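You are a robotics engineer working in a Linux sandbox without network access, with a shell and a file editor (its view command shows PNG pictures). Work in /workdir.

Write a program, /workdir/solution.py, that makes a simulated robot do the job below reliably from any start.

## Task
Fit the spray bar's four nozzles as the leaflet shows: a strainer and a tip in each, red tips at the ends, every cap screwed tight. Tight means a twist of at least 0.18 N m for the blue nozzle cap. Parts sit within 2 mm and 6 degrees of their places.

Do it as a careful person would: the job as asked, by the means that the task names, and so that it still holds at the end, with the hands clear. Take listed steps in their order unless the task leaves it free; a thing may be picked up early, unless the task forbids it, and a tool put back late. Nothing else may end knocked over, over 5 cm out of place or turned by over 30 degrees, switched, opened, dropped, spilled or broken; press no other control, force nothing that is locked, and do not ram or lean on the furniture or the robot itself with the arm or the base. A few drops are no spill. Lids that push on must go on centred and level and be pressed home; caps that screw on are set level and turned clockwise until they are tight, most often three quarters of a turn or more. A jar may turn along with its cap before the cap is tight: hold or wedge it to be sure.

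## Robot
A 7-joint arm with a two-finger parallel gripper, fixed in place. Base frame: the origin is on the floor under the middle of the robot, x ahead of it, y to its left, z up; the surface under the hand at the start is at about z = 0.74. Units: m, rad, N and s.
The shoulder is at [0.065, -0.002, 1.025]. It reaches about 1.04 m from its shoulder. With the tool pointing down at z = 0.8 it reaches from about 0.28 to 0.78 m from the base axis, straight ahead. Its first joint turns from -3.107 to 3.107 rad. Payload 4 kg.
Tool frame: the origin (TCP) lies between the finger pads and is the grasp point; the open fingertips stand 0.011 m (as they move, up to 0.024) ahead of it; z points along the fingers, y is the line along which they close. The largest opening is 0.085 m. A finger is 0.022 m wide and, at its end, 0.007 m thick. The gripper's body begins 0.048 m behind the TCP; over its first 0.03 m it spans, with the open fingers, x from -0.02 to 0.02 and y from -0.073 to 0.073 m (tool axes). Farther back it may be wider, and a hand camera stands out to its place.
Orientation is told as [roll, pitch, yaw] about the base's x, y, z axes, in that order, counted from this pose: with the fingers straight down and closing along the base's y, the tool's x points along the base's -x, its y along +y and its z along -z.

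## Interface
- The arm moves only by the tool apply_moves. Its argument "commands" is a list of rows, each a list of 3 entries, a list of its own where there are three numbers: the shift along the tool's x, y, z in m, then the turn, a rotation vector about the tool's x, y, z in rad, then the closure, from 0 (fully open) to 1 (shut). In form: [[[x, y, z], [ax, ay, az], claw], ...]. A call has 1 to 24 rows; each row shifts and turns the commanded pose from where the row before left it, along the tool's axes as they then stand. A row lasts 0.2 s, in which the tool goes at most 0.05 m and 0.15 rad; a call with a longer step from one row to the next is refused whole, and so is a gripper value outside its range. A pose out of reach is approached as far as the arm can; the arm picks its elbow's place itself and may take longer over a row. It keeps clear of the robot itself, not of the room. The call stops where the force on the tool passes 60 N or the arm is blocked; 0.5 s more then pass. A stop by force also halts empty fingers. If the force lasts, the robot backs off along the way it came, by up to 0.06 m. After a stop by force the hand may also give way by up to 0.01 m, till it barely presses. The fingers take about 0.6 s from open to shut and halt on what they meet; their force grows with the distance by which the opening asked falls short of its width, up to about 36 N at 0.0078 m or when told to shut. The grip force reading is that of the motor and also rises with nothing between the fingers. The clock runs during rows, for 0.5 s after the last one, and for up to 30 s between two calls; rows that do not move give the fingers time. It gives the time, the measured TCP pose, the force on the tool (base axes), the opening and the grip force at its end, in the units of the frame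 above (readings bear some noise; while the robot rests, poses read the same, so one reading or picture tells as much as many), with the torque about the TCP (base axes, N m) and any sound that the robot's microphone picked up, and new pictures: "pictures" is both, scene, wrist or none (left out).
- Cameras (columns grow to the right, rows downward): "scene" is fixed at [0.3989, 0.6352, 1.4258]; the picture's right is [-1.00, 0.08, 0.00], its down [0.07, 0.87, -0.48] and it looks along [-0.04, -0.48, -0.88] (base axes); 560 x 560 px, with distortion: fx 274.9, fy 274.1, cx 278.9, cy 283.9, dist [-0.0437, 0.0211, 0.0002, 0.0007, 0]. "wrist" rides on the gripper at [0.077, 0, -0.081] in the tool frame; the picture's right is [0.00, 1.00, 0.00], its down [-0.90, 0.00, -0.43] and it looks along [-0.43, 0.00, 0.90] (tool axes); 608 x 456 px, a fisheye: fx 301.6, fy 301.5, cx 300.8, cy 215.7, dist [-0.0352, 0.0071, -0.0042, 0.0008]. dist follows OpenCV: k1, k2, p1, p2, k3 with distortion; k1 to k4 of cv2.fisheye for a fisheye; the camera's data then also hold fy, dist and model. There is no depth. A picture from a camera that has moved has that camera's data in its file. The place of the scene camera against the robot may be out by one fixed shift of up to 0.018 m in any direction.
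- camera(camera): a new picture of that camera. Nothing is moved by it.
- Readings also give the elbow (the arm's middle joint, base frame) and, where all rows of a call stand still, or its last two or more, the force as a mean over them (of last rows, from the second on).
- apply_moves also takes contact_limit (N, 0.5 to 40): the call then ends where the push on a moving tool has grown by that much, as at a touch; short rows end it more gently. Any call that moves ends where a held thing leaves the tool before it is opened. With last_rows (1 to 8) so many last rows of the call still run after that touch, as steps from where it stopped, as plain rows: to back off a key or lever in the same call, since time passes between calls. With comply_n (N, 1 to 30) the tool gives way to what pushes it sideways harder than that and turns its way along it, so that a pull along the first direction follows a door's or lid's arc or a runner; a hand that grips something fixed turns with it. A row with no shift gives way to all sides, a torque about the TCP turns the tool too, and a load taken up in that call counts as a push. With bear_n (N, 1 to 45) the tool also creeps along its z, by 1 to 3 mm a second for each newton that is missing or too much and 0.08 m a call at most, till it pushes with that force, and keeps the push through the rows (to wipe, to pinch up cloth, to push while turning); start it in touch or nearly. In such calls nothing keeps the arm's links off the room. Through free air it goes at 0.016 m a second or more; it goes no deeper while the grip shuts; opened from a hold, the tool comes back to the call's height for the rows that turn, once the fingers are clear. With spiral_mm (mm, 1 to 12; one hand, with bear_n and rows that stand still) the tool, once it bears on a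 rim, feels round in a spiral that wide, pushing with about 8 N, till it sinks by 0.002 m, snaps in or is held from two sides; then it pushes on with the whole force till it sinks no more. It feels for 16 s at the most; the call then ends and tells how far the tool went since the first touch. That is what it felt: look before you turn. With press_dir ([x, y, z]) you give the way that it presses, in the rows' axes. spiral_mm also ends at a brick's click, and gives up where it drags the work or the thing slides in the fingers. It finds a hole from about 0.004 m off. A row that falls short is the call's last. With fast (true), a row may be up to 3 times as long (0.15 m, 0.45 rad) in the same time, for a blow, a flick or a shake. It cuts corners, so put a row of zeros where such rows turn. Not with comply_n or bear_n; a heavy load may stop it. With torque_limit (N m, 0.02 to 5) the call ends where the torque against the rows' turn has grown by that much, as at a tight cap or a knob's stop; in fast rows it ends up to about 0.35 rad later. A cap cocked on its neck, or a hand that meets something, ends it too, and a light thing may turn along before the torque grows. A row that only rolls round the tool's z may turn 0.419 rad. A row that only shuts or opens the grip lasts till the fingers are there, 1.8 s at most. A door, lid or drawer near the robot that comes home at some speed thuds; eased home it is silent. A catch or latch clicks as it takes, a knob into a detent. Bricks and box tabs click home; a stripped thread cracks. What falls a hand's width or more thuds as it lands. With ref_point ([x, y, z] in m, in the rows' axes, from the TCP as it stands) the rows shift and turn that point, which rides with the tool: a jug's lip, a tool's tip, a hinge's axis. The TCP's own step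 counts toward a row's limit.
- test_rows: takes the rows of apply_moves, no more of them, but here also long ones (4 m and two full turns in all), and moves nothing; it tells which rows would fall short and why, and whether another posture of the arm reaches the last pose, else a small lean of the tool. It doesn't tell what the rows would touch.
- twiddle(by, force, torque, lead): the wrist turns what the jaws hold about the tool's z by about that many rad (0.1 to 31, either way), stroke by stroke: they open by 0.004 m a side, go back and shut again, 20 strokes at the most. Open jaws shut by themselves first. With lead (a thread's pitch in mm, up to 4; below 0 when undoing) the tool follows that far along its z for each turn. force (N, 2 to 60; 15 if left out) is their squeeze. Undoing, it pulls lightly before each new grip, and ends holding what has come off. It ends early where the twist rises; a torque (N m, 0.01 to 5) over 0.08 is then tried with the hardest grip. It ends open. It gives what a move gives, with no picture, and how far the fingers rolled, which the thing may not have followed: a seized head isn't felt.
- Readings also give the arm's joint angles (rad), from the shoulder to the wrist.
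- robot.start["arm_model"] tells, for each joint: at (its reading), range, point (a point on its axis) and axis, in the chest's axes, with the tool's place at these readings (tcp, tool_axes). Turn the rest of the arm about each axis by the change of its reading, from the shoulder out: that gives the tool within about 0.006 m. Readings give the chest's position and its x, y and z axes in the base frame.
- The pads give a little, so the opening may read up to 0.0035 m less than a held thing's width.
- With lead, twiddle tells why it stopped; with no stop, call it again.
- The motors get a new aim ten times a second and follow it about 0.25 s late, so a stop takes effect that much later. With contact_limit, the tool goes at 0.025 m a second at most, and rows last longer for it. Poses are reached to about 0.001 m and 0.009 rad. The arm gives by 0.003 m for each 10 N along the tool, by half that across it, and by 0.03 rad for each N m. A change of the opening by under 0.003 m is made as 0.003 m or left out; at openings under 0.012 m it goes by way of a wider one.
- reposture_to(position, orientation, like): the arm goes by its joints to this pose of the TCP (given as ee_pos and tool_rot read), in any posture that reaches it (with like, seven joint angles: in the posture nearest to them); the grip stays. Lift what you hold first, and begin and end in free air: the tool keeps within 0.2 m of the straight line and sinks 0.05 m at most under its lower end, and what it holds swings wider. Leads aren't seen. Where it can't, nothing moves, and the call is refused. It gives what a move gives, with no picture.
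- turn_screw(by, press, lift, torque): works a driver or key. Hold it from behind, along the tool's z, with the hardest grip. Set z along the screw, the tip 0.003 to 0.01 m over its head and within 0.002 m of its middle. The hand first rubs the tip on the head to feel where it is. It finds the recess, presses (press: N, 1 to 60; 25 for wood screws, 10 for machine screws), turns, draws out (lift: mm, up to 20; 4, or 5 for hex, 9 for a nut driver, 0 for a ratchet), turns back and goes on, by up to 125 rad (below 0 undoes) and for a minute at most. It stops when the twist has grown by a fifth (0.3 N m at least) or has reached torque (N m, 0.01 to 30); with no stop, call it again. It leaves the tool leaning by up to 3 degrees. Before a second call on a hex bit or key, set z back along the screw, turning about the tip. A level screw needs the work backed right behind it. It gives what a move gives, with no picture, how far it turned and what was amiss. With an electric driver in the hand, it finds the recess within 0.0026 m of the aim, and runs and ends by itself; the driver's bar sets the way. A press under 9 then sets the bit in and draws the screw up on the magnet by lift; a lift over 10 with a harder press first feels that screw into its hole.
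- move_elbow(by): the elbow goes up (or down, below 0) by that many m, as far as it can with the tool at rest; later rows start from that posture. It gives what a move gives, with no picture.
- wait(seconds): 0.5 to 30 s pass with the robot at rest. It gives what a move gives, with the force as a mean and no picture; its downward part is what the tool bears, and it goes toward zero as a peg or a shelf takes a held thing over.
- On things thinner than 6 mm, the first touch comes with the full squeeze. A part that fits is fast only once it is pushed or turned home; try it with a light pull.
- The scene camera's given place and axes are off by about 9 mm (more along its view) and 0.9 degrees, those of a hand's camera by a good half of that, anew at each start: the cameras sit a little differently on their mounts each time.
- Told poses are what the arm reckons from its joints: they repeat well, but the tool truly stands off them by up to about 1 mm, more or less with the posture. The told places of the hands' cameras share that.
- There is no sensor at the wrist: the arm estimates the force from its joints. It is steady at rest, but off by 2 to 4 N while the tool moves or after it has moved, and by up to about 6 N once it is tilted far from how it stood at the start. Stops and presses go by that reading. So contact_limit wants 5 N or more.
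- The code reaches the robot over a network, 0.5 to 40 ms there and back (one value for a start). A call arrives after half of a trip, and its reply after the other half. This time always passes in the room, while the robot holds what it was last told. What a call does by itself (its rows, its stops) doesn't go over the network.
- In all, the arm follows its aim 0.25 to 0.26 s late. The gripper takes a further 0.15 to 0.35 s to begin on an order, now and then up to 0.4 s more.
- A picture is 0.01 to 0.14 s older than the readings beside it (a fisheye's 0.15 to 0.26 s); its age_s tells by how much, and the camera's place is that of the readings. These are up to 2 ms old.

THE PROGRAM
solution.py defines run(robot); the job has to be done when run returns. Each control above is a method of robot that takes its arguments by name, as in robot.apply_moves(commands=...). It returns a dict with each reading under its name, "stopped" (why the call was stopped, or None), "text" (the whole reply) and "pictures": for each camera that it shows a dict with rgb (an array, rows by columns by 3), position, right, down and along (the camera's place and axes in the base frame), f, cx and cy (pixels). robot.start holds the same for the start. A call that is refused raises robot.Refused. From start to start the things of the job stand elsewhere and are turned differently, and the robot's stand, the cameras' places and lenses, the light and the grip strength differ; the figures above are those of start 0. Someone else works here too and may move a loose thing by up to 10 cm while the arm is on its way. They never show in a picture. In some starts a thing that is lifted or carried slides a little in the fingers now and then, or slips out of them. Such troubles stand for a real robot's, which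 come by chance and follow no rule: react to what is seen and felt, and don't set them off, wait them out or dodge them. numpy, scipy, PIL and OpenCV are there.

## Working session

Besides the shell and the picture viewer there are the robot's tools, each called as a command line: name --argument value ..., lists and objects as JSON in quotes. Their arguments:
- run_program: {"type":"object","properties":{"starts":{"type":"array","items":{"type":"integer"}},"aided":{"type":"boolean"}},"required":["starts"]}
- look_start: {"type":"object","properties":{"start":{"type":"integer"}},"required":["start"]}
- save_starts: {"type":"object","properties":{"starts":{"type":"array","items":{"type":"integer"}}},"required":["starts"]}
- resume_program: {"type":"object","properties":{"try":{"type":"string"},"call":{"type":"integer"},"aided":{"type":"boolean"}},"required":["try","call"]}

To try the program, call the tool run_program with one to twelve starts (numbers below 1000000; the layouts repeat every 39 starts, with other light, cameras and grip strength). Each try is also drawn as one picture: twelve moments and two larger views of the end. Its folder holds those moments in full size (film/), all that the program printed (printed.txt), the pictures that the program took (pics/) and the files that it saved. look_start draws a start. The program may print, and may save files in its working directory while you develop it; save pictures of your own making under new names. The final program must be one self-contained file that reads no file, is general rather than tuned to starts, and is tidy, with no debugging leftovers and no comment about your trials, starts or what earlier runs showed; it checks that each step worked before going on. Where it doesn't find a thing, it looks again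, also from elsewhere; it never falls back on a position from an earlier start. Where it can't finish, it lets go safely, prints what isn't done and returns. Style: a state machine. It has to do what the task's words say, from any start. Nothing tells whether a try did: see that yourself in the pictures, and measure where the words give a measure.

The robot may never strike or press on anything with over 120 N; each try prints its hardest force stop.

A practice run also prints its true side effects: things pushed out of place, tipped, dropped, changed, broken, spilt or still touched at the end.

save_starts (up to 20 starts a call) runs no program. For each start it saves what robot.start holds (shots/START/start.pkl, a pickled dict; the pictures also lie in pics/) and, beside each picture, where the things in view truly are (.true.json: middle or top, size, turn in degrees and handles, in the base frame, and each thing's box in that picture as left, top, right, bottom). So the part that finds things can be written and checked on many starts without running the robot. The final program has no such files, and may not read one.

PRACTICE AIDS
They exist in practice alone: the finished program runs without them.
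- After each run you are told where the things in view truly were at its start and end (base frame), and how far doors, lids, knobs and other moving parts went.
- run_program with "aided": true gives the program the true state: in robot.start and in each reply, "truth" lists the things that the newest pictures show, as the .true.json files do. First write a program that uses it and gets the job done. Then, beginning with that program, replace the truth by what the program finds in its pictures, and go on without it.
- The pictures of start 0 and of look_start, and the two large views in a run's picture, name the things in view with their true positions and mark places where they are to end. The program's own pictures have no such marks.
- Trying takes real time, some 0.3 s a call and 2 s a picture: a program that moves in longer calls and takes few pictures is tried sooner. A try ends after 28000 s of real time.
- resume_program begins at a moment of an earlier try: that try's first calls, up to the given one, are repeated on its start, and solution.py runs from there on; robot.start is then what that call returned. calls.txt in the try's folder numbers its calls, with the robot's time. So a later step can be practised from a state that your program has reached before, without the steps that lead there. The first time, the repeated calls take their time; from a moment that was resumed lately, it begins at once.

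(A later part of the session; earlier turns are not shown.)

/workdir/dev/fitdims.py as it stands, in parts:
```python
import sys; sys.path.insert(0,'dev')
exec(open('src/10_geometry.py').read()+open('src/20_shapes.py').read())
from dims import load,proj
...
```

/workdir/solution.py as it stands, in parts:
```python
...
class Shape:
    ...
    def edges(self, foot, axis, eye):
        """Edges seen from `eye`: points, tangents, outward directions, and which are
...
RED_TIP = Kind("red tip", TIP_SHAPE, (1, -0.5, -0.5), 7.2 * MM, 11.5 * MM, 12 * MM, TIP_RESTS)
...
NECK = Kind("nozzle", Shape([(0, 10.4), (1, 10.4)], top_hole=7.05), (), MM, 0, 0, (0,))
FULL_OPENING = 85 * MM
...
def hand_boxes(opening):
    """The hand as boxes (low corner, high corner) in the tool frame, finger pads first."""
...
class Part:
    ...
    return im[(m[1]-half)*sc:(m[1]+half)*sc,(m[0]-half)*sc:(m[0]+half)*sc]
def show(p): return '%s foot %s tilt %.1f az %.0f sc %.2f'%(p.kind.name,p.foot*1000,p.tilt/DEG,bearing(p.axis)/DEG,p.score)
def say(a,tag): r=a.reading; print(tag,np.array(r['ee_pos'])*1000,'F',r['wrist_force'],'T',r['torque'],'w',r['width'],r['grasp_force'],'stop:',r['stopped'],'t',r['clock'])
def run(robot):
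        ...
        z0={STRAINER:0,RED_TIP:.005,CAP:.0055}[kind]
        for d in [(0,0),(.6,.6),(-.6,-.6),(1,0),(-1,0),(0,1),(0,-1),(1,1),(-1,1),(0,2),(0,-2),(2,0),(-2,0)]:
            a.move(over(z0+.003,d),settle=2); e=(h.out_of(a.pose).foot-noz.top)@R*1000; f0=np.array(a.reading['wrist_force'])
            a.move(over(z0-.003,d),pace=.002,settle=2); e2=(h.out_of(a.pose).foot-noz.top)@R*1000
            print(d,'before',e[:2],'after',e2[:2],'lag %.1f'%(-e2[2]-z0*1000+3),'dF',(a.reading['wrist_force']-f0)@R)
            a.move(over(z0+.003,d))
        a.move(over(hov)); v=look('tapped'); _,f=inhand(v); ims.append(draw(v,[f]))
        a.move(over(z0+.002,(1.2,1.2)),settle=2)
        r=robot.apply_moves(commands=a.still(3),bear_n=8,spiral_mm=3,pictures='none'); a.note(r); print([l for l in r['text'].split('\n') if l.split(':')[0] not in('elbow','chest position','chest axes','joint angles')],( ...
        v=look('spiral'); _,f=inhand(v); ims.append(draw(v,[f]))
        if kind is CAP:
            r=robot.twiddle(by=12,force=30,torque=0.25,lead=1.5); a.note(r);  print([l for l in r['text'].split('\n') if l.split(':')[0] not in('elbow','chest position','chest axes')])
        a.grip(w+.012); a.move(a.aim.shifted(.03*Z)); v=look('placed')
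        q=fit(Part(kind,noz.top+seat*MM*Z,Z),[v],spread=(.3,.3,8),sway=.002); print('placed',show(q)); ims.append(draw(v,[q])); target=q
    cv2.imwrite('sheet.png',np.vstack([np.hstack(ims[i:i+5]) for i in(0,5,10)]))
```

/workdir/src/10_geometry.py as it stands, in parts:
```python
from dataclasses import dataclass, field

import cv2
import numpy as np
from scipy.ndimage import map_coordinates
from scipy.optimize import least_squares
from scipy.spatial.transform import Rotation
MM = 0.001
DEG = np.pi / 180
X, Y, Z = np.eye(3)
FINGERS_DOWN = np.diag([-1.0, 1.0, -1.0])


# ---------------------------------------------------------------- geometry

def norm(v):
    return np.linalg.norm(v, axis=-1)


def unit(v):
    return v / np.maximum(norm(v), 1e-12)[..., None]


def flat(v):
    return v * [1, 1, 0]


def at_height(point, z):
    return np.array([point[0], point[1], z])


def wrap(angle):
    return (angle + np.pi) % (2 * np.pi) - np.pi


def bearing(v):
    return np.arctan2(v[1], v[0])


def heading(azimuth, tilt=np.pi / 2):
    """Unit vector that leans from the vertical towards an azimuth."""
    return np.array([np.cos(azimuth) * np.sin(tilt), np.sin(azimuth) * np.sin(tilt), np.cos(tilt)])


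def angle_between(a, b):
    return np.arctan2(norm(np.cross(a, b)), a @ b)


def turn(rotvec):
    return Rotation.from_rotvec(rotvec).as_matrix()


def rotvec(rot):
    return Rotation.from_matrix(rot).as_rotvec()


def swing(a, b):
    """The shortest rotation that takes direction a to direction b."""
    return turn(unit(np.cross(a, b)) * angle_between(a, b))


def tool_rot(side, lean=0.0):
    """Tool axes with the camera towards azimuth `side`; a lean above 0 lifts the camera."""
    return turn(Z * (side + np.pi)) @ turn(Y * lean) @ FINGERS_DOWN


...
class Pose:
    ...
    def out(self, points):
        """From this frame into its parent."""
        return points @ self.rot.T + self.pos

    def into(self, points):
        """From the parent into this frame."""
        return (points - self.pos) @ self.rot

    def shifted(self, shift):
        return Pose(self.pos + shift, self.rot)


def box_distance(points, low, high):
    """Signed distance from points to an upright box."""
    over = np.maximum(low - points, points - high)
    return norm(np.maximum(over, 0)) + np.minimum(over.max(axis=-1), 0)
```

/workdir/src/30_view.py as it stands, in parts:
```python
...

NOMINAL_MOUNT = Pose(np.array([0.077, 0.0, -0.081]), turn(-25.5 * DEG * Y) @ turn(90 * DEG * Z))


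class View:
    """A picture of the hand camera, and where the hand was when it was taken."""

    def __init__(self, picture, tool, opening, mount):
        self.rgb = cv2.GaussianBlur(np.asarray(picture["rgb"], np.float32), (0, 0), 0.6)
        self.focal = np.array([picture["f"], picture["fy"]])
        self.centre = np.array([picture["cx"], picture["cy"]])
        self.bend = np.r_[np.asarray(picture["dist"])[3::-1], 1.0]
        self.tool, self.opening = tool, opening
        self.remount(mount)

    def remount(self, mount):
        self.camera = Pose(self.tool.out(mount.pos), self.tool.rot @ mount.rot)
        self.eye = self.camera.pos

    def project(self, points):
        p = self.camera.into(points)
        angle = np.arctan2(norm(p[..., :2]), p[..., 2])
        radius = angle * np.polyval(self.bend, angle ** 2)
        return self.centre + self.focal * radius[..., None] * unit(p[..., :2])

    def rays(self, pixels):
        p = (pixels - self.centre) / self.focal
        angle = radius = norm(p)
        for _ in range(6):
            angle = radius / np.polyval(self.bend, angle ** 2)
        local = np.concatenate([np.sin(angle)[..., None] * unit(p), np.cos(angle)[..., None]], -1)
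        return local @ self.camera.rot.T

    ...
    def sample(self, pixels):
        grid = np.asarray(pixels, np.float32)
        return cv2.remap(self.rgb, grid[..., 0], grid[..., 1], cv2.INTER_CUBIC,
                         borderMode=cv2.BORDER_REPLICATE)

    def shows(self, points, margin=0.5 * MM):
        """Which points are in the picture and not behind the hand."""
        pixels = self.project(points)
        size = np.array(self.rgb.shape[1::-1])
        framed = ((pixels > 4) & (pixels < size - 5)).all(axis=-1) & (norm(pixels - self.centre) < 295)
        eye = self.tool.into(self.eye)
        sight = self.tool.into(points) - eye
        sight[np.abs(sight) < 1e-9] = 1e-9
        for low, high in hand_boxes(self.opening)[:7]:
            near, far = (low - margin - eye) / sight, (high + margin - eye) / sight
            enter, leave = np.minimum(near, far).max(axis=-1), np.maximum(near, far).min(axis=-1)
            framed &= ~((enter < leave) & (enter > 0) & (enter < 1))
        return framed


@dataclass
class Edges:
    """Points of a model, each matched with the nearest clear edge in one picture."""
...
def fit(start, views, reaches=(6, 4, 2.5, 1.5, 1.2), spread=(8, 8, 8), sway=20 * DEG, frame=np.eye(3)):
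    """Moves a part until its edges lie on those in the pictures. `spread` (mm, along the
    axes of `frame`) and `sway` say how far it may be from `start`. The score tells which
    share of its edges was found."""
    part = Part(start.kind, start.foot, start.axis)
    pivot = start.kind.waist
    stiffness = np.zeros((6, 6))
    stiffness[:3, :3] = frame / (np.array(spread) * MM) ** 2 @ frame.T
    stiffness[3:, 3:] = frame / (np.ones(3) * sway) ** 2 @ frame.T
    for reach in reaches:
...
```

View /workdir/dev/v/a.png

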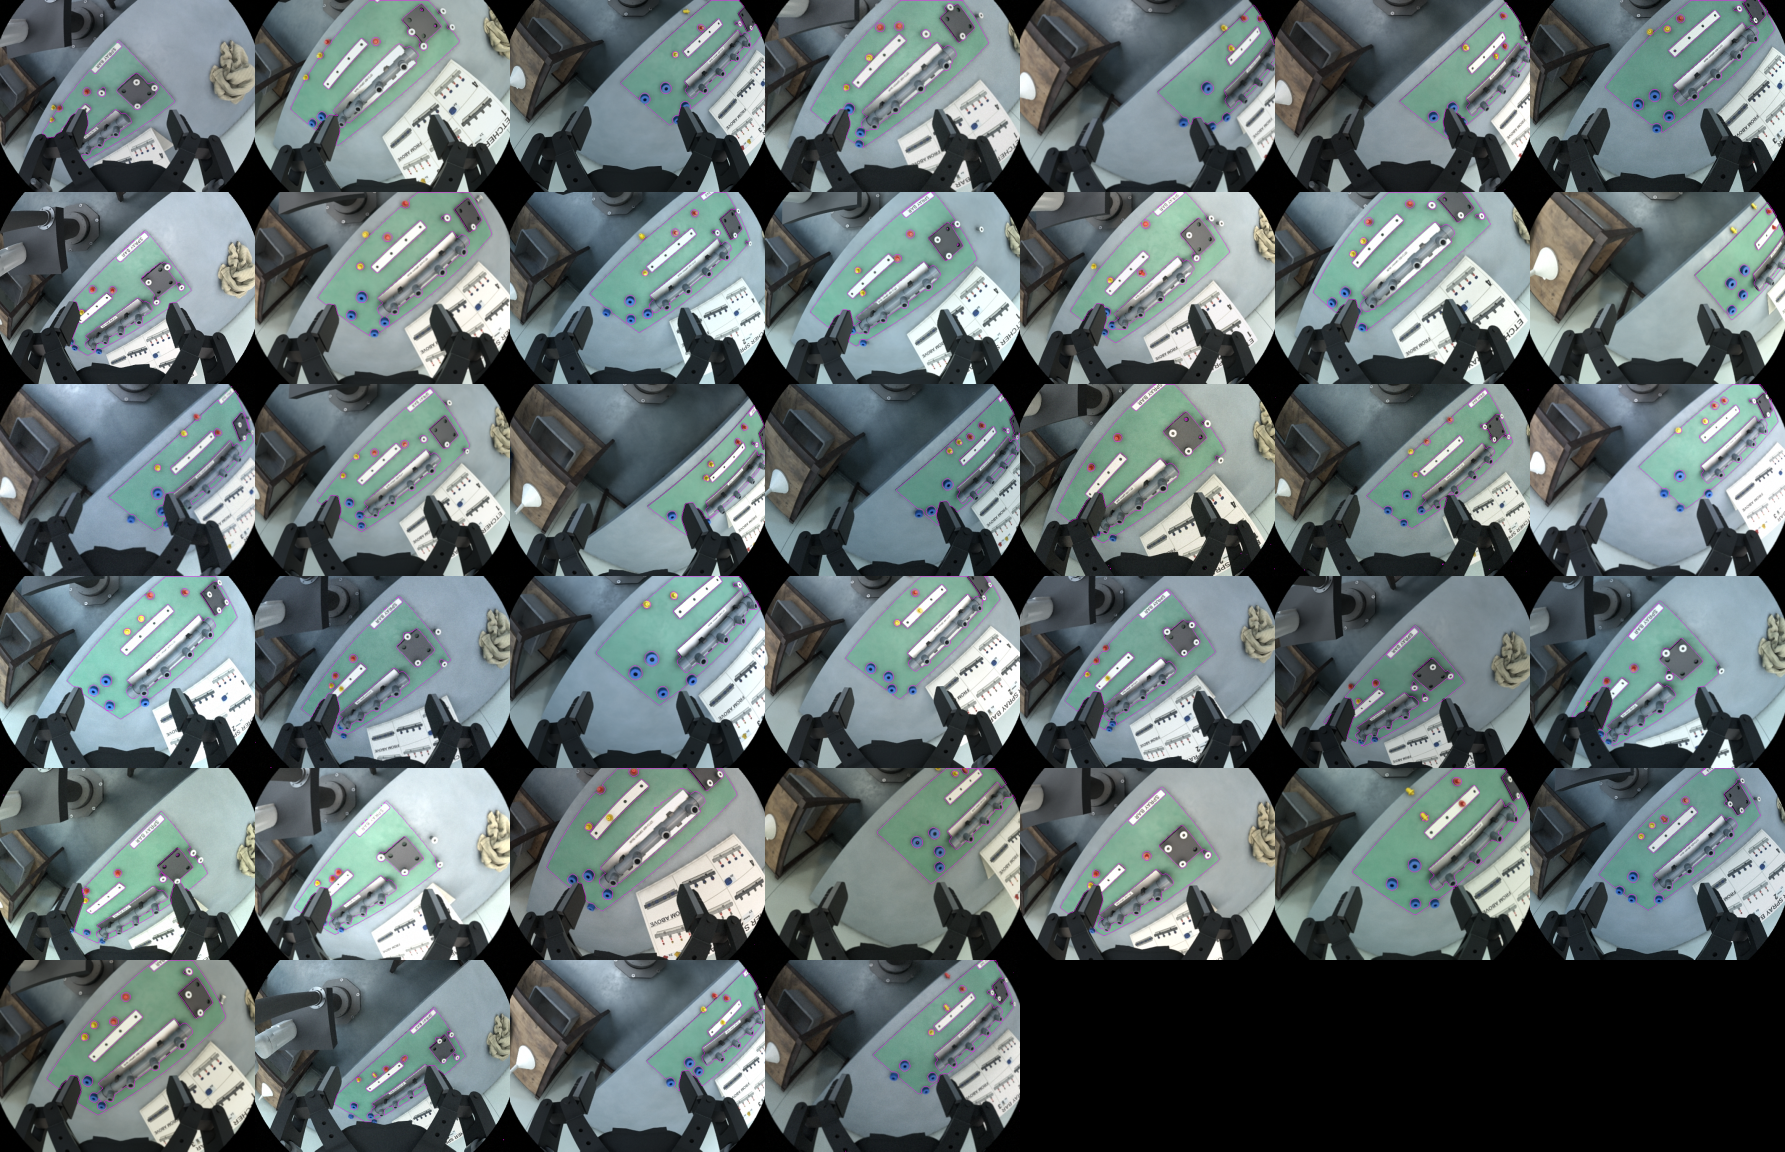

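```bash
cd /workdir; 
cat >> src/10_geometry.py <<'E'
E
python - <<'E'
import re
s=open('src/10_geometry.py').read()
s=s.replace('''@dataclass
class Pose:''','''def side_of(rot):
    """The azimuth of the camera on the hand, were the tool swung upright."""
    return bearing(swing(rot[:, 2], -Z) @ rot[:, 0])


@dataclass
class Pose:''')
s=s.replace('''        return Pose(self.pos + shift, self.rot)
''','''        return Pose(self.pos + shift, self.rot)

    @property
    def twist(self):
        """About what the last joint reads when the tool has this pose."""
        return wrap(side_of(self.rot) - bearing(self.pos))
''')
s=s.replace('''    return turn(unit(np.cross(a, b)) * angle_between(a, b))''','''    return turn(unit(np.cross(a, b)) * angle_between(a, b))''')
s=s.replace('from scipy.ndimage import map_coordinates\n','')
open('src/10_geometry.py','w').write(s)
E
cat > src/40_bar.py <<'E'


# ---------------------------------------------------------------- the bar

class Bar:
    """The bar's frame: x along it, y away from the robot, the origin between the nozzles' mouths."""
    PITCH = 90 * MM
    MOUTHS = np.outer(np.arange(4) - 1.5, X) * PITCH

    def __init__(self, centre, azimuth):
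        self.azimuth = azimuth
        self.frame = Pose(np.array(centre), turn(azimuth * Z))
        self.mouths = self.frame.out(self.MOUTHS)
        self.outward = azimuth + np.pi / 2


class Plan:
    """A picture laid out flat on a level, one cell to a millimetre."""

    def __init__(self, view, centre, half):
        steps = np.arange(-half, half, MM)
        self.points = centre + steps[:, None, None] * Y + steps[None, :, None] * X
        self.rgb = view.sample(view.project(self.points))
        self.valid = view.sample_free(view.project(self.points))


def disc(radius, hole=-1.0):
    steps = np.arange(-int(radius), int(radius) + 1)
    distance = np.hypot(*np.meshgrid(steps, steps))
    return ((distance <= radius) & (distance > hole)).astype(np.uint8)


def is_green(rgb):
    r, g, b = np.moveaxis(rgb / (rgb.sum(axis=-1, keepdims=True) + 30), -1, 0)
    return (g - (r + b) / 2 > 0.042) & (g - r > 0.035) & (g > b)


def board_middle(view):
    """The middle of the largest green patch that could lie on the bench within reach."""
    plan = Plan(view, at_height(view.eye, BOARD_Z), 0.6)
    green = is_green(plan.rgb) & plan.valid & (norm(flat(plan.points)) < 1.0)
    count, labels, stats, _ = cv2.connectedComponentsWithStats(green.astype(np.uint8))
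    if count < 2 or stats[1:, cv2.CC_STAT_AREA].max() < 5000:
        return None
    return plan.points[labels == 1 + stats[1:, cv2.CC_STAT_AREA].argmax()].mean(axis=0)


def peaks_of(plan, merit, least):
    """The places where a map is highest, the best first."""
    merit = cv2.GaussianBlur(merit * plan.valid, (0, 0), 1.0)
    top = (merit >= cv2.dilate(merit, disc(8))) & (merit > least)
    return plan.points[top][np.argsort(-merit[top])]


def find_holes(view, centre, half, inner, outer):
    """Dark round holes (`inner` mm in radius or more) in a lighter ring (radius `outer`)."""
    plan = Plan(view, centre, half)
    grey = plan.rgb.mean(axis=2)
    ring, hole = cv2.erode(grey, disc(outer + 0.5, outer - 0.5)), cv2.dilate(grey, disc(inner))
    return peaks_of(plan, (ring - hole) / (np.abs(ring) + 20), 0.1)


def find_bores(view, centre, half):
    return find_holes(view, at_height(centre, MOUTH_Z), half, 4, 8.5)


def bar_through(spots):
    """The bar whose four mouths lie on some of these spots, if there is one."""
    best, least = None, 5 * MM
    for first, last in permutations(spots, 2):
        span = last - first
        if abs(norm(span) / (3 * Bar.PITCH) - 1) < 0.1 and np.cross(span, first)[2] > 0:
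            miss = max(norm(spots - first - span * k / 3).min() for k in (1, 2))
            if miss < least:
                best, least = Bar((first + last) / 2, bearing(span)), miss
    return best


def sight_mouths(view, bar, slack):
    """The pixels of the open mouths that a picture shows, by nozzle."""
    sights = {}
    for index, mouth in enumerate(bar.mouths):
        if norm(mouth - view.eye) > 1.6 * (view.eye[2] - mouth[2]):
            continue
        for spot in find_bores(view, mouth, slack)[:1]:
            neck = fit(Part(NECK, spot - NECK.shape.length * Z, Z), [view], (3, 2, 1.2, 1.2), (8, 8, 0.01), 1e-4)
            if neck.score > 0.35 and view.shows(neck.foot + NECK.shape.ring_points).all():
                sights[index] = view.project(neck.top)
    return sights


def calibrate(views, sights, bar):
    """Finds how the camera sits on the hand, and the bar's place, from mouths seen in many pictures."""
    def unpack(x):
        return (Pose(NOMINAL_MOUNT.pos + x[:3] * MM, NOMINAL_MOUNT.rot @ turn(x[3:6] * DEG)),
                Bar(at_height(bar.frame.pos, MOUTH_Z) + x[6:9] * MM, bar.azimuth + x[9] * DEG))

    def misses(x):
        mount, moved = unpack(x)
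        pixels = []
        for view, seen in zip(views, sights):
            view.remount(mount)
            pixels += [view.project(moved.mouths[index]) - pixel for index, pixel in seen.items()]
        return np.r_[np.ravel(pixels), x[:3] / 30, x[3:6] / 3, x[8] / 3]

    result = least_squares(misses, np.zeros(10), loss="soft_l1", f_scale=0.7)
    return *unpack(result.x), np.median(np.abs(misses(result.x)[:-7]))
E
python - <<'E'
s=open('src/10_geometry.py').read()
s=s.replace('from dataclasses import dataclass, field\n','from dataclasses import dataclass\nfrom itertools import permutations\n')
s=s.replace('''FINGERS_DOWN = np.diag([-1.0, 1.0, -1.0])
''','''FINGERS_DOWN = np.diag([-1.0, 1.0, -1.0])

BENCH_Z = 0.74
BOARD_Z = BENCH_Z + 6 * MM
MOUTH_Z = BOARD_Z + 80 * MM
TRAVEL_Z = MOUTH_Z + 95 * MM
''')
open('src/10_geometry.py','w').write(s)
s=open('src/30_view.py').read()
s=s.replace('''        self.tool, self.opening = tool, opening
        self.remount(mount)
''','''        self.tool, self.opening = tool, opening
        self.remount(mount)
        self.free = self._free_of_hand()

    def _free_of_hand(self):
        """The pixels that lie in the lens's circle and well away from the hand."""
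        free = np.zeros(self.rgb.shape[:2], np.uint8)
        cv2.circle(free, self.centre.astype(int).tolist(), 295, 1, -1)
        for low, high in hand_boxes(self.opening)[:7]:
            corners = np.array(list(product(*np.linspace(low - 3 * MM, high + 3 * MM, 4).T)))
            cv2.fillConvexPoly(free, cv2.convexHull(self.project(self.tool.out(corners)).astype(np.int32)), 0)
        return free
''')
s=s.replace('''    def shows(self''','''    def sample_free(self, pixels):
        grid = np.asarray(pixels, np.float32)
        return cv2.remap(self.free, grid[..., 0], grid[..., 1], cv2.INTER_NEAREST) > 0

    def shows(self''')
s=s.replace('''class View:''','''LINE_OF_SIGHT = heading(np.pi, 15 * DEG)


def viewpoint(target, distance, side, lean=15 * DEG):
    """The tool pose that puts a point into the clear part of the picture."""
    rot = tool_rot(side, lean)
    return Pose(target - rot @ (NOMINAL_MOUNT.pos + distance * LINE_OF_SIGHT), rot)


class View:''').replace('''turn(90 * DEG * Z))


LINE''','''turn(90 * DEG * Z))
LINE''')
open('src/30_view.py','w').write(s)
s=open('src/10_geometry.py').read()
s=s.replace('import permutations','import permutations, product')
open('src/10_geometry.py','w').write(s)
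E
cat > src/50_arm.py <<'E'


# ---------------------------------------------------------------- moving

class Arm:
    """Turns poses into the robot's rows and keeps track of the pose last commanded."""

    def __init__(self, robot):
        self.robot = robot
        self.reading = robot.start
        self.aim = self.pose
        self.claw = 0.0
        self.mount = NOMINAL_MOUNT

    @property
    def pose(self):
        rot = Rotation.from_euler("xyz", self.reading["tool_rot"]).as_matrix() @ FINGERS_DOWN
        return Pose(np.array(self.reading["ee_pos"], float), rot)

    @property
    def opening(self):
        return self.reading["width"]

    def note(self, reading):
        """Takes over the readings of a call that chose its own way."""
        self.reading = reading
        self.aim = self.pose

    def rows(self, start, goal, pace):
        spin = rotvec(start.rot.T @ goal.rot)
        shift = goal.pos - start.pos
        count = int(np.ceil(max(norm(shift) / pace, norm(spin) / 0.14) - 1e-3))
        return [[(shift @ start.rot @ turn(spin * i / count) / count).tolist(), (spin / count).tolist(), self.claw]
                for i in range(count)]

    def still(self, count):
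        return [[[0, 0, 0], [0, 0, 0], self.claw]] * count

    def move(self, *goals, pace=35 * MM, **options):
        """Goes straight from pose to pose; False if it was stopped on the way."""
        rows = [row for start, goal in zip((self.aim,) + goals, goals) for row in self.rows(start, goal, pace)]
        rows += self.still(1)
        for first in range(0, len(rows), 24):
            self.reading = self.robot.apply_moves(commands=rows[first:first + 24], pictures="none", **options)
            if self.reading["stopped"]:
                self.aim = self.pose
                return False
        goal, pose = goals[-1], self.pose
        self.aim = Pose(goal.pos if norm(goal.pos - pose.pos) < 1.3 * MM else pose.pos,
                        goal.rot if norm(rotvec(goal.rot.T @ pose.rot)) < 0.6 * DEG else pose.rot)
        return True

    def settle(self, goal, tolerance=1.0 * MM):
        """Corrects the pose by the readings until it is at the goal."""
        for _ in range(5):
            if norm(self.pose.pos - goal.pos) < tolerance and norm(rotvec(goal.rot.T @ self.pose.rot)) < 0.6 * DEG:
                return True
            self.aim = Pose(self.pose.pos, self.aim.rot)
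            self.move(goal)
        return norm(self.pose.pos - goal.pos) < 2 * MM

    def unwind(self, goal):
        """Goes to a pose in the plain posture: elbow up, nothing rolled but the hand."""
        self.note(self.robot.reposture_to(
            position=goal.pos.tolist(),
            orientation=Rotation.from_matrix(goal.rot @ FINGERS_DOWN).as_euler("xyz").tolist(),
            like=[float(bearing(goal.pos)), 0.5, 0.0, 1.3, 0.0, 1.3, float(goal.twist)]))

    @staticmethod
    def arc(start, goal):
        """Poses along a straight line on which the hand turns the way that its last joint allows."""
        poses = []
        for share in np.linspace(0, 1, 2 + int(abs(goal.twist - start.twist)))[1:]:
            pos = start.pos + share * (goal.pos - start.pos)
            fingers = unit(start.rot[:, 2] + share * (goal.rot[:, 2] - start.rot[:, 2]))
            side = bearing(pos) + start.twist + share * (goal.twist - start.twist)
            poses.append(Pose(pos, swing(-Z, fingers) @ tool_rot(side)))
        return poses

    def grip(self, opening):
        self.claw = float(np.clip(1 - opening / FULL_OPENING, 0, 1))
        self.reading = self.robot.apply_moves(commands=self.still(2), pictures="none")

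    def look(self):
        self.reading = self.robot.apply_moves(commands=self.still(1), pictures="wrist")
        return self.view()

    def view(self):
        return View(self.reading["pictures"]["wrist"], self.pose, self.opening, self.mount)
E
cat > dev/hook.py <<'E'


import pickle
np.set_printoptions(precision=2,suppress=True,linewidth=200)
def draw(view,parts,half=60,sc=3):
    im=cv2.resize(view.rgb[:,:,::-1].clip(0,255).astype(np.uint8),None,fx=sc,fy=sc,interpolation=cv2.INTER_CUBIC); allp=[]
    for p in parts:
        P,T,O,sil,hole=p.kind.shape.edges(p.foot,p.axis,view.eye); k=view.shows(P); uv=view.project(P); allp.append(uv)
        for q in uv[k]: cv2.circle(im,tuple(np.round((q+.5)*sc-.5).astype(int).tolist()),1,(255,0,255) if p.kind is not RED_TIP else (255,255,0),-1)
    if not half: return im
    a=np.vstack(allp); m=((a.max(0)+a.min(0))/2).astype(int); m=np.clip(m,half,[608-half,456-half])
    return im[(m[1]-half)*sc:(m[1]+half)*sc,(m[0]-half)*sc:(m[0]+half)*sc]
def show(p): return 'None' if p is None else '%s foot %s tilt %.1f az %.0f sc %.2f'%(p.kind.name,p.foot*1000,p.tilt/DEG,bearing(p.axis)/DEG,p.score)
def say(a,tag): r=a.reading; print(tag,np.array(r['ee_pos'])*1000,'F',r['wrist_force'],'T',r['torque'],'w',r['width'],r['grasp_force'],'stop:',r['stopped'],'t',r['clock'])
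def brief(r): return [l for l in r['text'].split('\n') if l.split(':')[0] not in('elbow','chest position','chest axes','truth') and len(l)<400]
TAG=['']; NV=[0]
_view=Arm.view
def _saving_view(self):
    v=_view(self); NV[0]+=1; p=dict(self.reading['pictures']['wrist']); p['rgb']=cv2.imencode('.png',p['rgb'])[1]
    pickle.dump(dict(pic=p,pos=v.tool.pos,rot=v.tool.rot,opening=v.opening,mount=(self.mount.pos,self.mount.rot),truth=self.reading.get('truth'),clock=self.reading['clock']),open('v%03d_%s.pkl'%(NV[0],TAG[0]),'wb'))
    v.n=NV[0]
    return v
Arm.view=_saving_view
def load(f,mount=None):
    d=pickle.load(open(f,'rb')); p=dict(d['pic']); p['rgb']=cv2.imdecode(p['rgb'],1)
    v=View(p,Pose(d['pos'],d['rot']),d['opening'],mount or Pose(*d['mount'])); v.truth=d['truth']; v.file=f; return v
E
cat > dev/exp3.py <<'E'
def travel(a,goal,bar=None):
    def back(p):
        if bar is None: return p
        return p.shifted(-max(bar.frame.into(p.pos)[1]+.02,0)*bar.frame.rot[:,1])
    up=Pose(at_height(a.aim.pos,max(a.aim.pos[2],TRAVEL_Z)),a.aim.rot); a.move(up)
    over=Pose(at_height(goal.pos,max(goal.pos[2],TRAVEL_Z)),goal.rot); up=a.aim
    if norm(rotvec(up.rot.T@goal.rot))>.2: a.move(back(up),*a.arc(back(up),back(over)),over)
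    else: a.move(over)
    if goal.pos[2]<TRAVEL_Z: a.move(goal)
    ok=a.settle(goal,2*MM)
    if not ok: say(a,'NOT THERE %s'%(goal.pos*1000))
def front(robot):
    a=Arm(robot); TAG[0]='start'; v=a.view(); m=board_middle(v); print('board',m)
    TAG[0]='over'
    for k in range(3):
        g=viewpoint(m,.44,bearing(m)); print('goal',g.pos)
        if k==0: a.move(Pose(at_height(a.aim.pos,1.1),a.aim.rot)); a.unwind(g)
        else: a.move(*a.arc(a.aim,g))
        say(a,'over'); v=a.look(); spots=find_bores(v,m,.42); bar=bar_through(spots[:30]); print(len(spots),'spots',bar and (bar.frame.pos,bar.azimuth/DEG))
        if bar: break
        m=board_middle(v)
    views=[v]; sights=[sight_mouths(v,bar,30*MM)]; TAG[0]='cal'
    for (u,side,lean,h) in ((-45,0,0,75),(-45,-90,0,45),(45,-90,25,60),(45,-130,0,45),(45,0,-20,60),(45,90,0,45),(-45,90,25,60),(-45,130,0,45)):
        R=tool_rot(bar.outward+side*DEG,lean*DEG); g=Pose(bar.frame.out(np.array([u*MM,0,0]))-(h+20)*MM*R[:,2],R)
        if abs(g.twist)>2.7: print('skip'); continue
        travel(a,g); v=a.look(); views.append(v); sights.append(sight_mouths(v,bar,30*MM))
        a.mount,bar,res=calibrate(views,sights,bar)
        print(list(sights[-1]),(a.mount.pos-NOMINAL_MOUNT.pos)*1000,rotvec(NOMINAL_MOUNT.rot.T@a.mount.rot)*1000,bar.frame.pos*1000,'%.2f res %.2f'%(bar.azimuth/DEG,res),a.reading['joint angles'],a.reading['clock'])
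    pickle.dump(dict(mount=(a.mount.pos,a.mount.rot),bar=(bar.frame.pos,bar.azimuth)),open('cal.pkl','wb'))
    return a,bar,views
def things(v):
    t=v.get('truth'); return t['things'] if isinstance(t,dict) else t
def run(robot):
    a,bar,views=front(robot); known={}
    TAG[0]='survey'
    for u in (-.29,0,.29):
        travel(a,viewpoint(bar.frame.out(np.array([u,-.09,-.08])),.33,bar.outward),bar); a.look()
        for t in things(a.reading):
            if any(k in t['name'] for k in('strainer','tip','cap')): known[(t['name'],tuple(np.round(t['centre'],2)))]=t
    for i,t in enumerate(sorted(known.values(),key=lambda t:-bar.frame.into(np.array(t['centre']))[0])):
        c=np.array(t['centre']); loc=bar.frame.into(c); side=bar.outward
        if loc[1]>0: side+=np.pi/2*(1 if loc[0]<0 else -1)
        R=tool_rot(side); print(i,t['name'],c,t['tilt'],loc*1000)
        TAG[0]='A%d'%i; travel(a,Pose(at_height(c,.88)-.077*R[:,0],R),bar); a.look()
        a.grip(.05); TAG[0]='B%d'%i; a.move(Pose(at_height(c,.88),R),Pose(at_height(c,.82),R),contact_limit=10) if abs(loc[1])>.075 or abs(loc[0])>.25 else a.move(Pose(at_height(c,.87),R)); a.look()
        a.grip(.085)
    a.move(a.aim.shifted(.1*Z)); print(a.reading['clock'])
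E
cat src/10* src/20* src/30* src/40* src/50* dev/hook.py dev/exp3.py > solution.py
python - <<'E'
import time,pickle,solution as S
from solution import *
for s in (0,5,13,16,29,36):
    d=pickle.load(open(f'shots/{s}/start.pkl','rb'))
    class R: start=d
    a=Arm(R); t=time.time(); v=S._view(a); m=board_middle(v); sp=find_bores(v,m,.42); b=bar_through(sp[:30]); print(s,m,len(sp),b and (b.frame.pos,b.azimuth/DEG,sight_mouths(v,b,.03)),time.time()-t)
cv2.imwrite('dev/v/a.png',(v.rgb[:,:,::-1]*(0.5+0.5*v.free[...,None])).astype(np.uint8))
E
```

```text
0 [0.36 0.38 0.75] 3 None 0.8088767528533936
5 [0.49 0.23 0.75] 4 None 0.66640305519104
13 [0.59 0.27 0.75] 5 None 0.6728577613830566
16 [0.52 0.2  0.75] 3 None 0.6429846286773682
29 [0.28 0.42 0.75] 3 None 0.6473166942596436
36 [0.23 0.51 0.75] 3 None 0.660966157913208
```

View /workdir/dev/v/a.png

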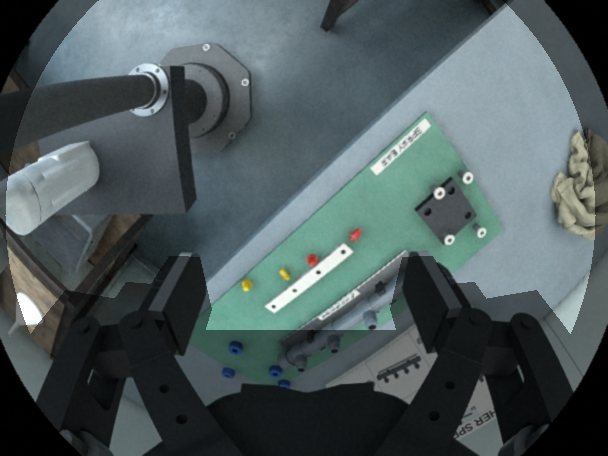

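```bash
cd /workdir; python - <<'E'
s=open('src/30_view.py').read()
a=s.index('        self.free = self._free_of_hand()'); b=s.index('    def remount')
s=s[:a]+'''        rows, columns = self.rgb.shape[:2]
        coarse = np.stack(np.meshgrid(np.arange(1.5, columns, 4), np.arange(1.5, rows, 4)), axis=-1)
        free = self.shows(self.eye + self.rays(coarse), margin=2.5 * MM)
        self.free = np.kron(free, np.ones((4, 4))).astype(np.uint8)

'''+s[b:]
open('src/30_view.py','w').write(s)
s=open('src/10_geometry.py').read()
s=s.replace('import permutations, product','import permutations')
open('src/10_geometry.py','w').write(s)
E
cat src/10* src/20* src/30* src/40* src/50* dev/hook.py dev/exp3.py > solution.py
python - <<'E'
import time,pickle,solution as S
from solution import *
for s in (1,3,8,10,30,35,36):
    d=pickle.load(open(f'shots/{s}/start.pkl','rb'))
    class R: start=d
    a=Arm(R); t=time.time(); v=S._view(a); m=board_middle(v); sp=find_bores(v,m,.42); b=bar_through(sp[:30]); print(s,m,len(sp),b and (b.frame.pos,b.azimuth/DEG,sight_mouths(v,b,.03)),time.time()-t)
E
```

```text
1 [0.51 0.22 0.75] 7 None 0.8212549686431885
3 [0.34 0.32 0.75] 7 (array([0.38, 0.37, 0.83]), np.float64(-45.0), {0: array([432.04, 156.84]), 1: array([370.27, 211.44]), 2: array([310.5, 261.4]), 3: array([260.25, 301.23])}) 0.671614408493042
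8 [0.39 0.35 0.75] 11 (array([0.41, 0.41, 0.83]), np.float64(-44.85420952708079), {0: array([497.  , 142.79]), 1: array([445.85, 191.43]), 2: array([388.47, 240.76]), 3: array([332.12, 284.78])}) 0.6653072834014893
10 [0.43 0.31 0.75] 10 (array([0.5 , 0.33, 0.83]), np.float64(-46.91405663391849), {0: array([389.25, 225.79]), 1: array([331.77, 269.39]), 2: array([280.58, 305.38]), 3: array([239.16, 333.31])}) 0.6967737674713135
30 [0.47 0.26 0.75] 7 (array([0.49, 0.33, 0.83]), np.float64(-44.99999999999999), {0: array([439.73,  99.4 ]), 1: array([371.76, 160.56]), 2: array([302.76, 222.2 ]), 3: array([244.98, 273.4 ])}) 0.6522829532623291
35 [0.39 0.35 0.75] 8 (array([0.46, 0.37, 0.83]), np.float64(-46.04706477199906), {0: array([433.44, 203.53]), 1: array([370.1 , 254.82]), 2: array([310.04, 298.42]), 3: array([261.88, 331.96])}) 0.6583166122436523
36 [0.28 0.47 0.75] 7 None 0.6462612152099609
```

run_program --starts '[5,29,13]' --aided true

```text
start 5: the program ran to its end; ended at 232 s after 145 calls; force stops 0; side effects: none; picture: runs/010_start5/film.png
truly, at the start (base frame, m): grey spray bar middle [0.498, 0.389, 0.786], turned -45.0 degrees; nozzle strainer middle [0.23, 0.547, 0.761], turned -45.0 degrees; red spray tip middle [0.264, 0.368, 0.757], turned 178.0 degrees; nozzle strainer middle [0.233, 0.646, 0.748], turned -163.0 degrees; yellow spray tip middle [0.424, 0.344, 0.754], turned -177.0 degrees; nozzle strainer middle [0.315, 0.508, 0.761], turned -54.0 degrees; yellow spray tip middle [0.411, 0.204, 0.757], turned -170.0 degrees; nozzle strainer middle [0.315, 0.555, 0.761], turned -45.0 degrees; red spray tip middle [0.379, 0.388, 0.754], turned 153.0 degrees; blue nozzle cap middle [0.625, 0.191, 0.755], turned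 130.0 degrees; blue nozzle cap middle [0.662, 0.122, 0.755], turned -45.0 degrees; blue nozzle cap middle [0.702, 0.254, 0.755], turned -38.0 degrees; blue nozzle cap middle [0.742, 0.2, 0.755], turned -92.0 degrees; spray bar kit board middle [0.458, 0.351, 0.749], turned -45.0 degrees
truly, at the end (base frame, m): grey spray bar middle [0.498, 0.389, 0.786], turned -45.0 degrees; nozzle strainer middle [0.23, 0.547, 0.761], turned -45.0 degrees; red spray tip middle [0.264, 0.368, 0.757], turned 178.0 degrees; nozzle strainer middle [0.233, 0.646, 0.748], turned -163.0 degrees; yellow spray tip middle [0.424, 0.344, 0.754], turned -177.0 degrees; nozzle strainer middle [0.315, 0.508, 0.761], turned -54.0 degrees; yellow spray tip middle [0.411, 0.204, 0.757], turned -170.0 degrees; nozzle strainer middle [0.315, 0.555, 0.761], turned -45.0 degrees; red spray tip middle [0.379, 0.388, 0.754], turned 153.0 degrees; blue nozzle cap middle [0.625, 0.191, 0.755], turned 130.0 degrees; blue nozzle cap middle [0.662, 0.122, 0.755], turned -45.0 degrees; blue nozzle cap middle [0.702, 0.254, 0.755], turned -38.0 degrees; blue nozzle cap middle [0.742, 0.2, 0.755], turned -92.0 degrees; beige work t-shirt middle [0.204, 0.962, 0.781], its own corners (two of the hem, then the upper outer ends) [[0.077, 0.897, 0.742], [0.191, 0.975, 0.741], [0.198, 0.847, 0.743], [0.099, 0.969, 0.741]], the middle of its top edge [0.309, 1.055, 0.749], 13% lying open; spray bar kit board middle [0.458, 0.351, 0.749], turned -45.0 degrees; spray bar leaflet middle [0.622, 0.643, 0.873], turned -38.0 degrees
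board [0.49 0.23 0.75]
goal [0.44 0.2  1.09]
over [ 445.   204.8 1088.1] F [-0.4, 0.8, 1.3] T [-0.23, 0.08, -0.11] w 0.0853 0.1 stop: None t 10.1
9 spots (array([0.5 , 0.39, 0.83]), np.float64(-43.91907581333931))
[0, 1, 2, 3] [ 2.63  1.02 -9.72] [-2.24  2.47 -0.02] [500.29 389.92 825.92] -43.86 res 0.08 [0.628, 0.784, -0.361, 1.143, 0.269, 1.264, -0.169] 14.9
[0, 1, 2] [ 2.78 -1.99 -9.09] [-13.62   1.21   6.47] [496.43 390.42 826.01] -44.34 res 0.14 [0.808, 0.787, 0.023, 1.183, -0.021, 1.178, -1.548] 20.7
[1, 2, 3] [ 3.18 -1.61 -9.57] [-15.98  -0.85   9.75] [496.29 390.28 826.64] -44.57 res 0.13 [1.044, 0.819, 0.23, 1.204, 0.283, 1.19, -1.768] 25.0
[1, 2, 3] [ 3.04 -1.74 -9.84] [-15.16  -0.4    9.22] [496.27 390.34 826.7 ] -44.56 res 0.11 [0.737, 0.792, 0.173, 1.173, -0.131, 1.19, -2.044] 29.5
NOT THERE [547.53 378.25 901.88] [544.6 375.3 901.8] F [0.0, 1.6, 1.0] T [-0.06, -0.04, -0.21] w 0.0853 0.0 stop: None t 39.3
[1, 2, 3] [ 2.45 -2.27 -9.49] [-12.75   1.45   6.9 ] [496.36 390.5  826.03] -44.39 res 0.21 [0.677, 1.269, 0.024, 0.159, 0.016, 2.044, 0.119] 40.0
[2, 3] [ 2.37 -2.25 -9.59] [-12.55   1.31   6.67] [496.31 390.53 826.09] -44.39 res 0.21 [0.503, 0.817, -0.316, 1.168, 0.253, 1.189, 1.55] 45.6
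[0, 1, 2] [  2.24  -2.18 -10.04] [-12.22   0.56   7.3 ] [496.3  390.68 826.56] -44.45 res 0.18 [0.309, 0.908, -0.494, 1.112, -0.049, 1.257, 1.742] 49.8
[0, 1] [ 2.21 -2.2  -9.99] [-12.24   0.49   7.35] [496.29 390.71 826.54] -44.46 res 0.17 [0.579, 0.829, -0.468, 1.189, 0.365, 1.201, 2.019] 54.3
0 blue nozzle cap [0.74 0.2  0.76] 0 [308.95  36.   -71.54]
1 blue nozzle cap [0.66 0.12 0.76] 0 [306.49 -75.7  -71.54]
2 blue nozzle cap [0.7  0.25 0.76] 0 [242.58  46.52 -71.54]
3 blue nozzle cap [0.62 0.19 0.76] 0 [231.75 -52.37 -71.54]
4 yellow spray tip [0.41 0.2  0.76] 0 [  69.92 -193.    -69.54]
5 yellow spray tip [0.42 0.34 0.75] 107 [-18.87 -83.98 -72.54]
6 red spray tip [0.38 0.39 0.75] 107 [-81.8  -84.1  -72.54]
7 red spray tip [0.26 0.37 0.76] 0 [-149.87 -178.92  -69.54]
8 nozzle strainer [0.32 0.51 0.76] 0 [-211.54  -43.28  -65.54]
9 nozzle strainer [0.32 0.56 0.76] 0 [-244.46   -9.74  -65.54]
10 nozzle strainer [0.23 0.55 0.76] 0 [-299.52  -74.99  -65.54]
11 nozzle strainer [0.23 0.65 0.75] 84 [-366.72   -2.24  -78.54]
231.9

start 29: the program ran to its end; ended at 237 s after 140 calls; force stops 0; side effects: none; picture: runs/010_start29/film.png
truly, at the start (base frame, m): grey spray bar middle [0.455, 0.343, 0.786], turned -46.0 degrees; nozzle strainer middle [0.172, 0.599, 0.755], turned 97.0 degrees; red spray tip middle [0.294, 0.294, 0.757], turned 97.0 degrees; nozzle strainer middle [0.251, 0.631, 0.761], turned -90.0 degrees; yellow spray tip middle [0.346, 0.193, 0.757], turned 81.0 degrees; nozzle strainer middle [0.227, 0.44, 0.761], turned 76.0 degrees; yellow spray tip middle [0.459, 0.17, 0.757], turned 125.0 degrees; nozzle strainer middle [0.277, 0.514, 0.761], turned -46.0 degrees; red spray tip middle [0.322, 0.265, 0.757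], turned -179.0 degrees; blue nozzle cap middle [0.534, 0.145, 0.755], turned 20.0 degrees; blue nozzle cap middle [0.632, 0.048, 0.755], turned -72.0 degrees; blue nozzle cap middle [0.666, 0.225, 0.755], turned -177.0 degrees; blue nozzle cap middle [0.614, 0.136, 0.755], turned 134.0 degrees; spray bar kit board middle [0.414, 0.306, 0.749], turned -46.0 degrees
truly, at the end (base frame, m): grey spray bar middle [0.455, 0.343, 0.786], turned -46.0 degrees; nozzle strainer middle [0.172, 0.599, 0.755], turned 97.0 degrees; red spray tip middle [0.294, 0.294, 0.757], turned 97.0 degrees; nozzle strainer middle [0.251, 0.631, 0.761], turned -90.0 degrees; yellow spray tip middle [0.346, 0.193, 0.757], turned 81.0 degrees; nozzle strainer middle [0.227, 0.44, 0.761], turned 76.0 degrees; yellow spray tip middle [0.459, 0.17, 0.757], turned 125.0 degrees; nozzle strainer middle [0.277, 0.514, 0.761], turned -46.0 degrees; red spray tip middle [0.322, 0.265, 0.757], turned -179.0 degrees; blue nozzle cap middle [0.534, 0.145, 0.755], turned 20.0 degrees; blue nozzle cap middle [0.632, 0.048, 0.755], turned -72.0 degrees; blue nozzle cap middle [0.666, 0.225, 0.755], turned -177.0 degrees; blue nozzle cap middle [0.614, 0.136, 0.755], turned 134.0 degrees; beige work t-shirt middle [0.168, 0.927, 0.781], its own corners (two of the hem, then the upper outer ends) [[0.041, 0.862, 0.742], [0.155, 0.94, 0.741], [0.162, 0.812, 0.743], [0.063, 0.933, 0.741]], the middle of its top edge [0.274, 1.019, 0.749], 13% lying open; spray bar kit board middle [0.414, 0.306, 0.749], turned -46.0 degrees; spray bar leaflet middle [0.572, 0.59, 0.873], turned -36.0 degrees
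board [0.32 0.4  0.75]
goal [0.28 0.36 1.09]
over [ 284.8  362.  1088.2] F [1.5, 2.0, 0.5] T [-0.31, 0.43, -0.01] w 0.0851 0.2 stop: None t 8.0
8 spots (array([0.45, 0.34, 0.83]), np.float64(-46.311887782504115))
[0, 1, 2, 3] [-2.84  1.61  9.02] [ 4.6   0.07 -1.91] [449.96 345.29 826.06] -46.19 res 0.06 [0.74, 0.609, -0.106, 1.428, 0.07, 1.108, -0.094] 12.6
[0, 1] [-0.58  5.54  9.11] [ 4.02 -1.56  1.97] [453.93 344.04 826.04] -46.43 res 0.06 [0.974, 0.644, 0.272, 1.482, -0.187, 1.038, -1.464] 18.2
[1, 2, 3] [-0.66  5.29  8.7 ] [ 3.46  0.19 -0.41] [453.98 344.01 826.75] -46.29 res 0.10 [1.216, 0.719, 0.473, 1.466, 0.152, 1.058, -1.731] 22.4
[2, 3] [-0.49  5.27  8.94] [ 2.66  0.59 -0.54] [454.06 343.96 826.63] -46.26 res 0.13 [0.895, 0.674, 0.447, 1.459, -0.305, 1.079, -1.895] 27.0
[2] [-0.52  5.41  8.78] [ 2.93  0.03 -0.17] [454.02 343.95 826.76] -46.28 res 0.13 [0.632, 0.991, -0.079, 0.782, 0.093, 1.719, 0.072] 34.0
[2, 3] [-0.43  5.58  8.95] [ 2.7  -0.47  0.81] [454.03 343.84 826.61] -46.34 res 0.15 [0.368, 0.703, -0.463, 1.435, 0.337, 1.08, 1.435] 39.8
[0, 1, 2] [-0.31  5.6   9.1 ] [ 1.51 -0.18 -0.67] [453.93 343.78 826.6 ] -46.25 res 0.13 [0.138, 0.81, -0.667, 1.401, 0.038, 1.101, 1.667] 44.0
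[0, 1, 2] [-0.28  5.55  9.1 ] [ 1.36  0.17 -0.87] [453.95 343.77 826.62] -46.25 res 0.12 [0.447, 0.742, -0.641, 1.442, 0.469, 1.117, 1.861] 48.6
0 blue nozzle cap [0.63 0.05 0.76] 0 [336.78 -75.9  -71.62]
1 blue nozzle cap [0.61 0.14 0.76] 0 [260.77 -28.06 -71.62]
2 blue nozzle cap [0.67 0.23 0.76] 0 [232.43  71.05 -71.62]
3 blue nozzle cap [0.53 0.14 0.76] 0 [198.95 -79.62 -71.62]
4 yellow spray tip [0.46 0.17 0.76] 0 [ 129.02 -116.51  -69.62]
5 yellow spray tip [0.35 0.19 0.76] 0 [  34.27 -182.24  -69.62]
6 red spray tip [0.32 0.27 0.76] 0 [ -34.34 -149.79  -69.62]
7 red spray tip [0.29 0.29 0.76] 0 [ -74.65 -149.96  -69.62]
8 nozzle strainer [0.23 0.44 0.76] 0 [-226.45  -97.4   -65.62]
9 nozzle strainer [0.28 0.51 0.76] 0 [-245.33  -10.11  -65.62]
10 nozzle strainer [0.25 0.63 0.76] 0 [-347.82   52.01  -65.62]
11 nozzle strainer [0.17 0.6  0.76] 0 [-379.34  -27.18  -71.62]
236.7

start 13: the program ran to its end; ended at 242 s after 145 calls; force stops 0; side effects: none; picture: runs/010_start13/film.png
truly, at the start (base frame, m): grey spray bar middle [0.5, 0.461, 0.786], turned -44.0 degrees; nozzle strainer middle [0.231, 0.616, 0.761], turned -44.0 degrees; red spray tip middle [0.339, 0.364, 0.757], turned -143.0 degrees; nozzle strainer middle [0.247, 0.68, 0.761], turned -51.0 degrees; yellow spray tip middle [0.346, 0.282, 0.748], turned 151.0 degrees; nozzle strainer middle [0.316, 0.521, 0.761], turned -168.0 degrees; yellow spray tip middle [0.453, 0.192, 0.748], turned -19.0 degrees; nozzle strainer middle [0.316, 0.625, 0.761], turned -44.0 degrees; red spray tip middle [0.394, 0.396, 0.759], turned -44.0 degrees; blue nozzle cap middle [0.579, 0.26, 0.755], turned 100.0 degrees; blue nozzle cap middle [0.63, 0.21, 0.755], turned -83.0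 degrees; blue nozzle cap middle [0.678, 0.286, 0.755], turned -45.0 degrees; blue nozzle cap middle [0.748, 0.255, 0.755], turned -139.0 degrees; funnel middle [0.545, -0.417, 0.862], turned -45.0 degrees
truly, at the end (base frame, m): grey spray bar middle [0.5, 0.461, 0.786], turned -44.0 degrees; nozzle strainer middle [0.231, 0.616, 0.761], turned -44.0 degrees; red spray tip middle [0.339, 0.364, 0.757], turned -143.0 degrees; nozzle strainer middle [0.247, 0.68, 0.761], turned -51.0 degrees; yellow spray tip middle [0.346, 0.282, 0.748], turned 151.0 degrees; nozzle strainer middle [0.316, 0.521, 0.761], turned -168.0 degrees; yellow spray tip middle [0.453, 0.192, 0.748], turned -19.0 degrees; nozzle strainer middle [0.316, 0.625, 0.761], turned -44.0 degrees; red spray tip middle [0.394, 0.396, 0.759], turned -44.0 degrees; blue nozzle cap middle [0.579, 0.26, 0.755], turned 100.0 degrees; blue nozzle cap middle [0.63, 0.21, 0.755], turned -83.0 degrees; spray bar kit board middle [0.461, 0.422, 0.749], turned -44.0 degrees; beige work t-shirt middle [0.204, 1.033, 0.781], its own corners (two of the hem, then the upper outer ends) [[0.077, 0.968, 0.742], [0.191, 1.046, 0.741], [0.197, 0.918, 0.743], [0.099, 1.039, 0.741]], the middle of its top edge [0.309, 1.125, 0.749], 13% lying open; spray bar leaflet middle [0.624, 0.691, 0.873], turned -50.0 degrees
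board [0.59 0.27 0.75]
goal [0.54 0.24 1.09]
over [ 536.3  244.1 1087.9] F [-0.1, 0.7, -0.4] T [-0.03, -0.01, -0.08] w 0.0851 0.0 stop: None t 10.4
10 spots (array([0.5 , 0.45, 0.83]), np.float64(-43.924870289403))
[0, 1, 2, 3] [ 3.7   0.84 -5.89] [ 5.16 -5.34 -4.41] [501.61 461.52 825.94] -43.81 res 0.04 [0.794, 0.899, -0.197, 0.874, 0.157, 1.382, -0.145] 15.5
[0, 1, 2] [ 2.79  0.11 -5.36] [-1.58 -4.66  0.06] [499.66 460.18 825.91] -44.11 res 0.12 [0.925, 0.922, 0.129, 0.902, -0.105, 1.323, -1.585] 21.0
[1, 2, 3] [ 2.4   0.11 -6.65] [ 0.71 -4.47 -0.68] [499.7  460.18 826.99] -44.07 res 0.09 [1.114, 0.974, 0.328, 0.885, 0.169, 1.365, -1.724] 25.2
[2, 3] [ 2.2  -0.11 -7.32] [ 2.13 -4.26 -1.11] [499.66 460.39 827.42] -44.05 res 0.14 [0.843, 0.92, 0.272, 0.918, -0.218, 1.326, -2.086] 29.7
NOT THERE [551.02 448.76 902.59] [540.3 438.5 905.3] F [-0.3, 0.7, -1.1] T [-0.09, 0.03, -0.03] w 0.0851 0.1 stop: None t 43.8
[2, 3] [ 1.54 -0.13 -7.44] [ 4.97 -4.12 -3.3 ] [499.56 460.51 827.18] -43.90 res 0.22 [0.771, 1.304, 1.71, 0.04, -1.709, 2.044, -0.384] 44.5
[2, 3] [ 1.34 -0.03 -7.62] [ 5.3  -4.69 -3.78] [499.41 460.62 827.27] -43.87 res 0.21 [1.162, 1.182, 1.401, 0.953, -1.161, 1.658, 2.155] 52.1
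[0, 1, 2] [ 1.36 -0.06 -7.82] [ 4.91 -5.13 -2.52] [499.45 460.76 827.56] -43.96 res 0.20 [0.998, 1.14, 1.169, 0.922, -1.351, 1.791, 2.173] 56.2
[0, 1] [ 1.31 -0.08 -7.64] [ 4.77 -5.31 -2.41] [499.42 460.83 827.46] -43.99 res 0.24 [1.292, 1.148, 1.311, 0.946, -1.082, 1.614, 2.688] 60.8
0 blue nozzle cap [0.75 0.26 0.76] 0 [321.8   24.54 -72.46]
1 blue nozzle cap [0.63 0.21 0.76] 0 [268.15 -89.79 -72.46]
2 blue nozzle cap [0.68 0.29 0.76] 0 [249.91  -1.77 -72.46]
3 blue nozzle cap [0.58 0.26 0.76] 0 [196.74 -89.23 -72.46]
4 yellow spray tip [0.45 0.19 0.75] 107 [ 153.3  -225.66  -79.46]
5 yellow spray tip [0.35 0.28 0.75] 107 [  13.81 -235.22  -79.46]
6 red spray tip [0.39 0.4  0.76] 0 [ -30.82 -119.86  -68.46]
7 red spray tip [0.34 0.36 0.76] 0 [ -48.17 -181.08  -70.46]
8 nozzle strainer [0.32 0.52 0.76] 0 [-173.76  -84.09  -66.46]
9 nozzle strainer [0.32 0.62 0.76] 0 [-245.98   -9.26  -66.46]
10 nozzle strainer [0.23 0.62 0.76] 0 [-300.89  -74.77  -66.46]
11 nozzle strainer [0.25 0.68 0.76] 0 [-333.83  -17.61  -66.46]
242.1
```

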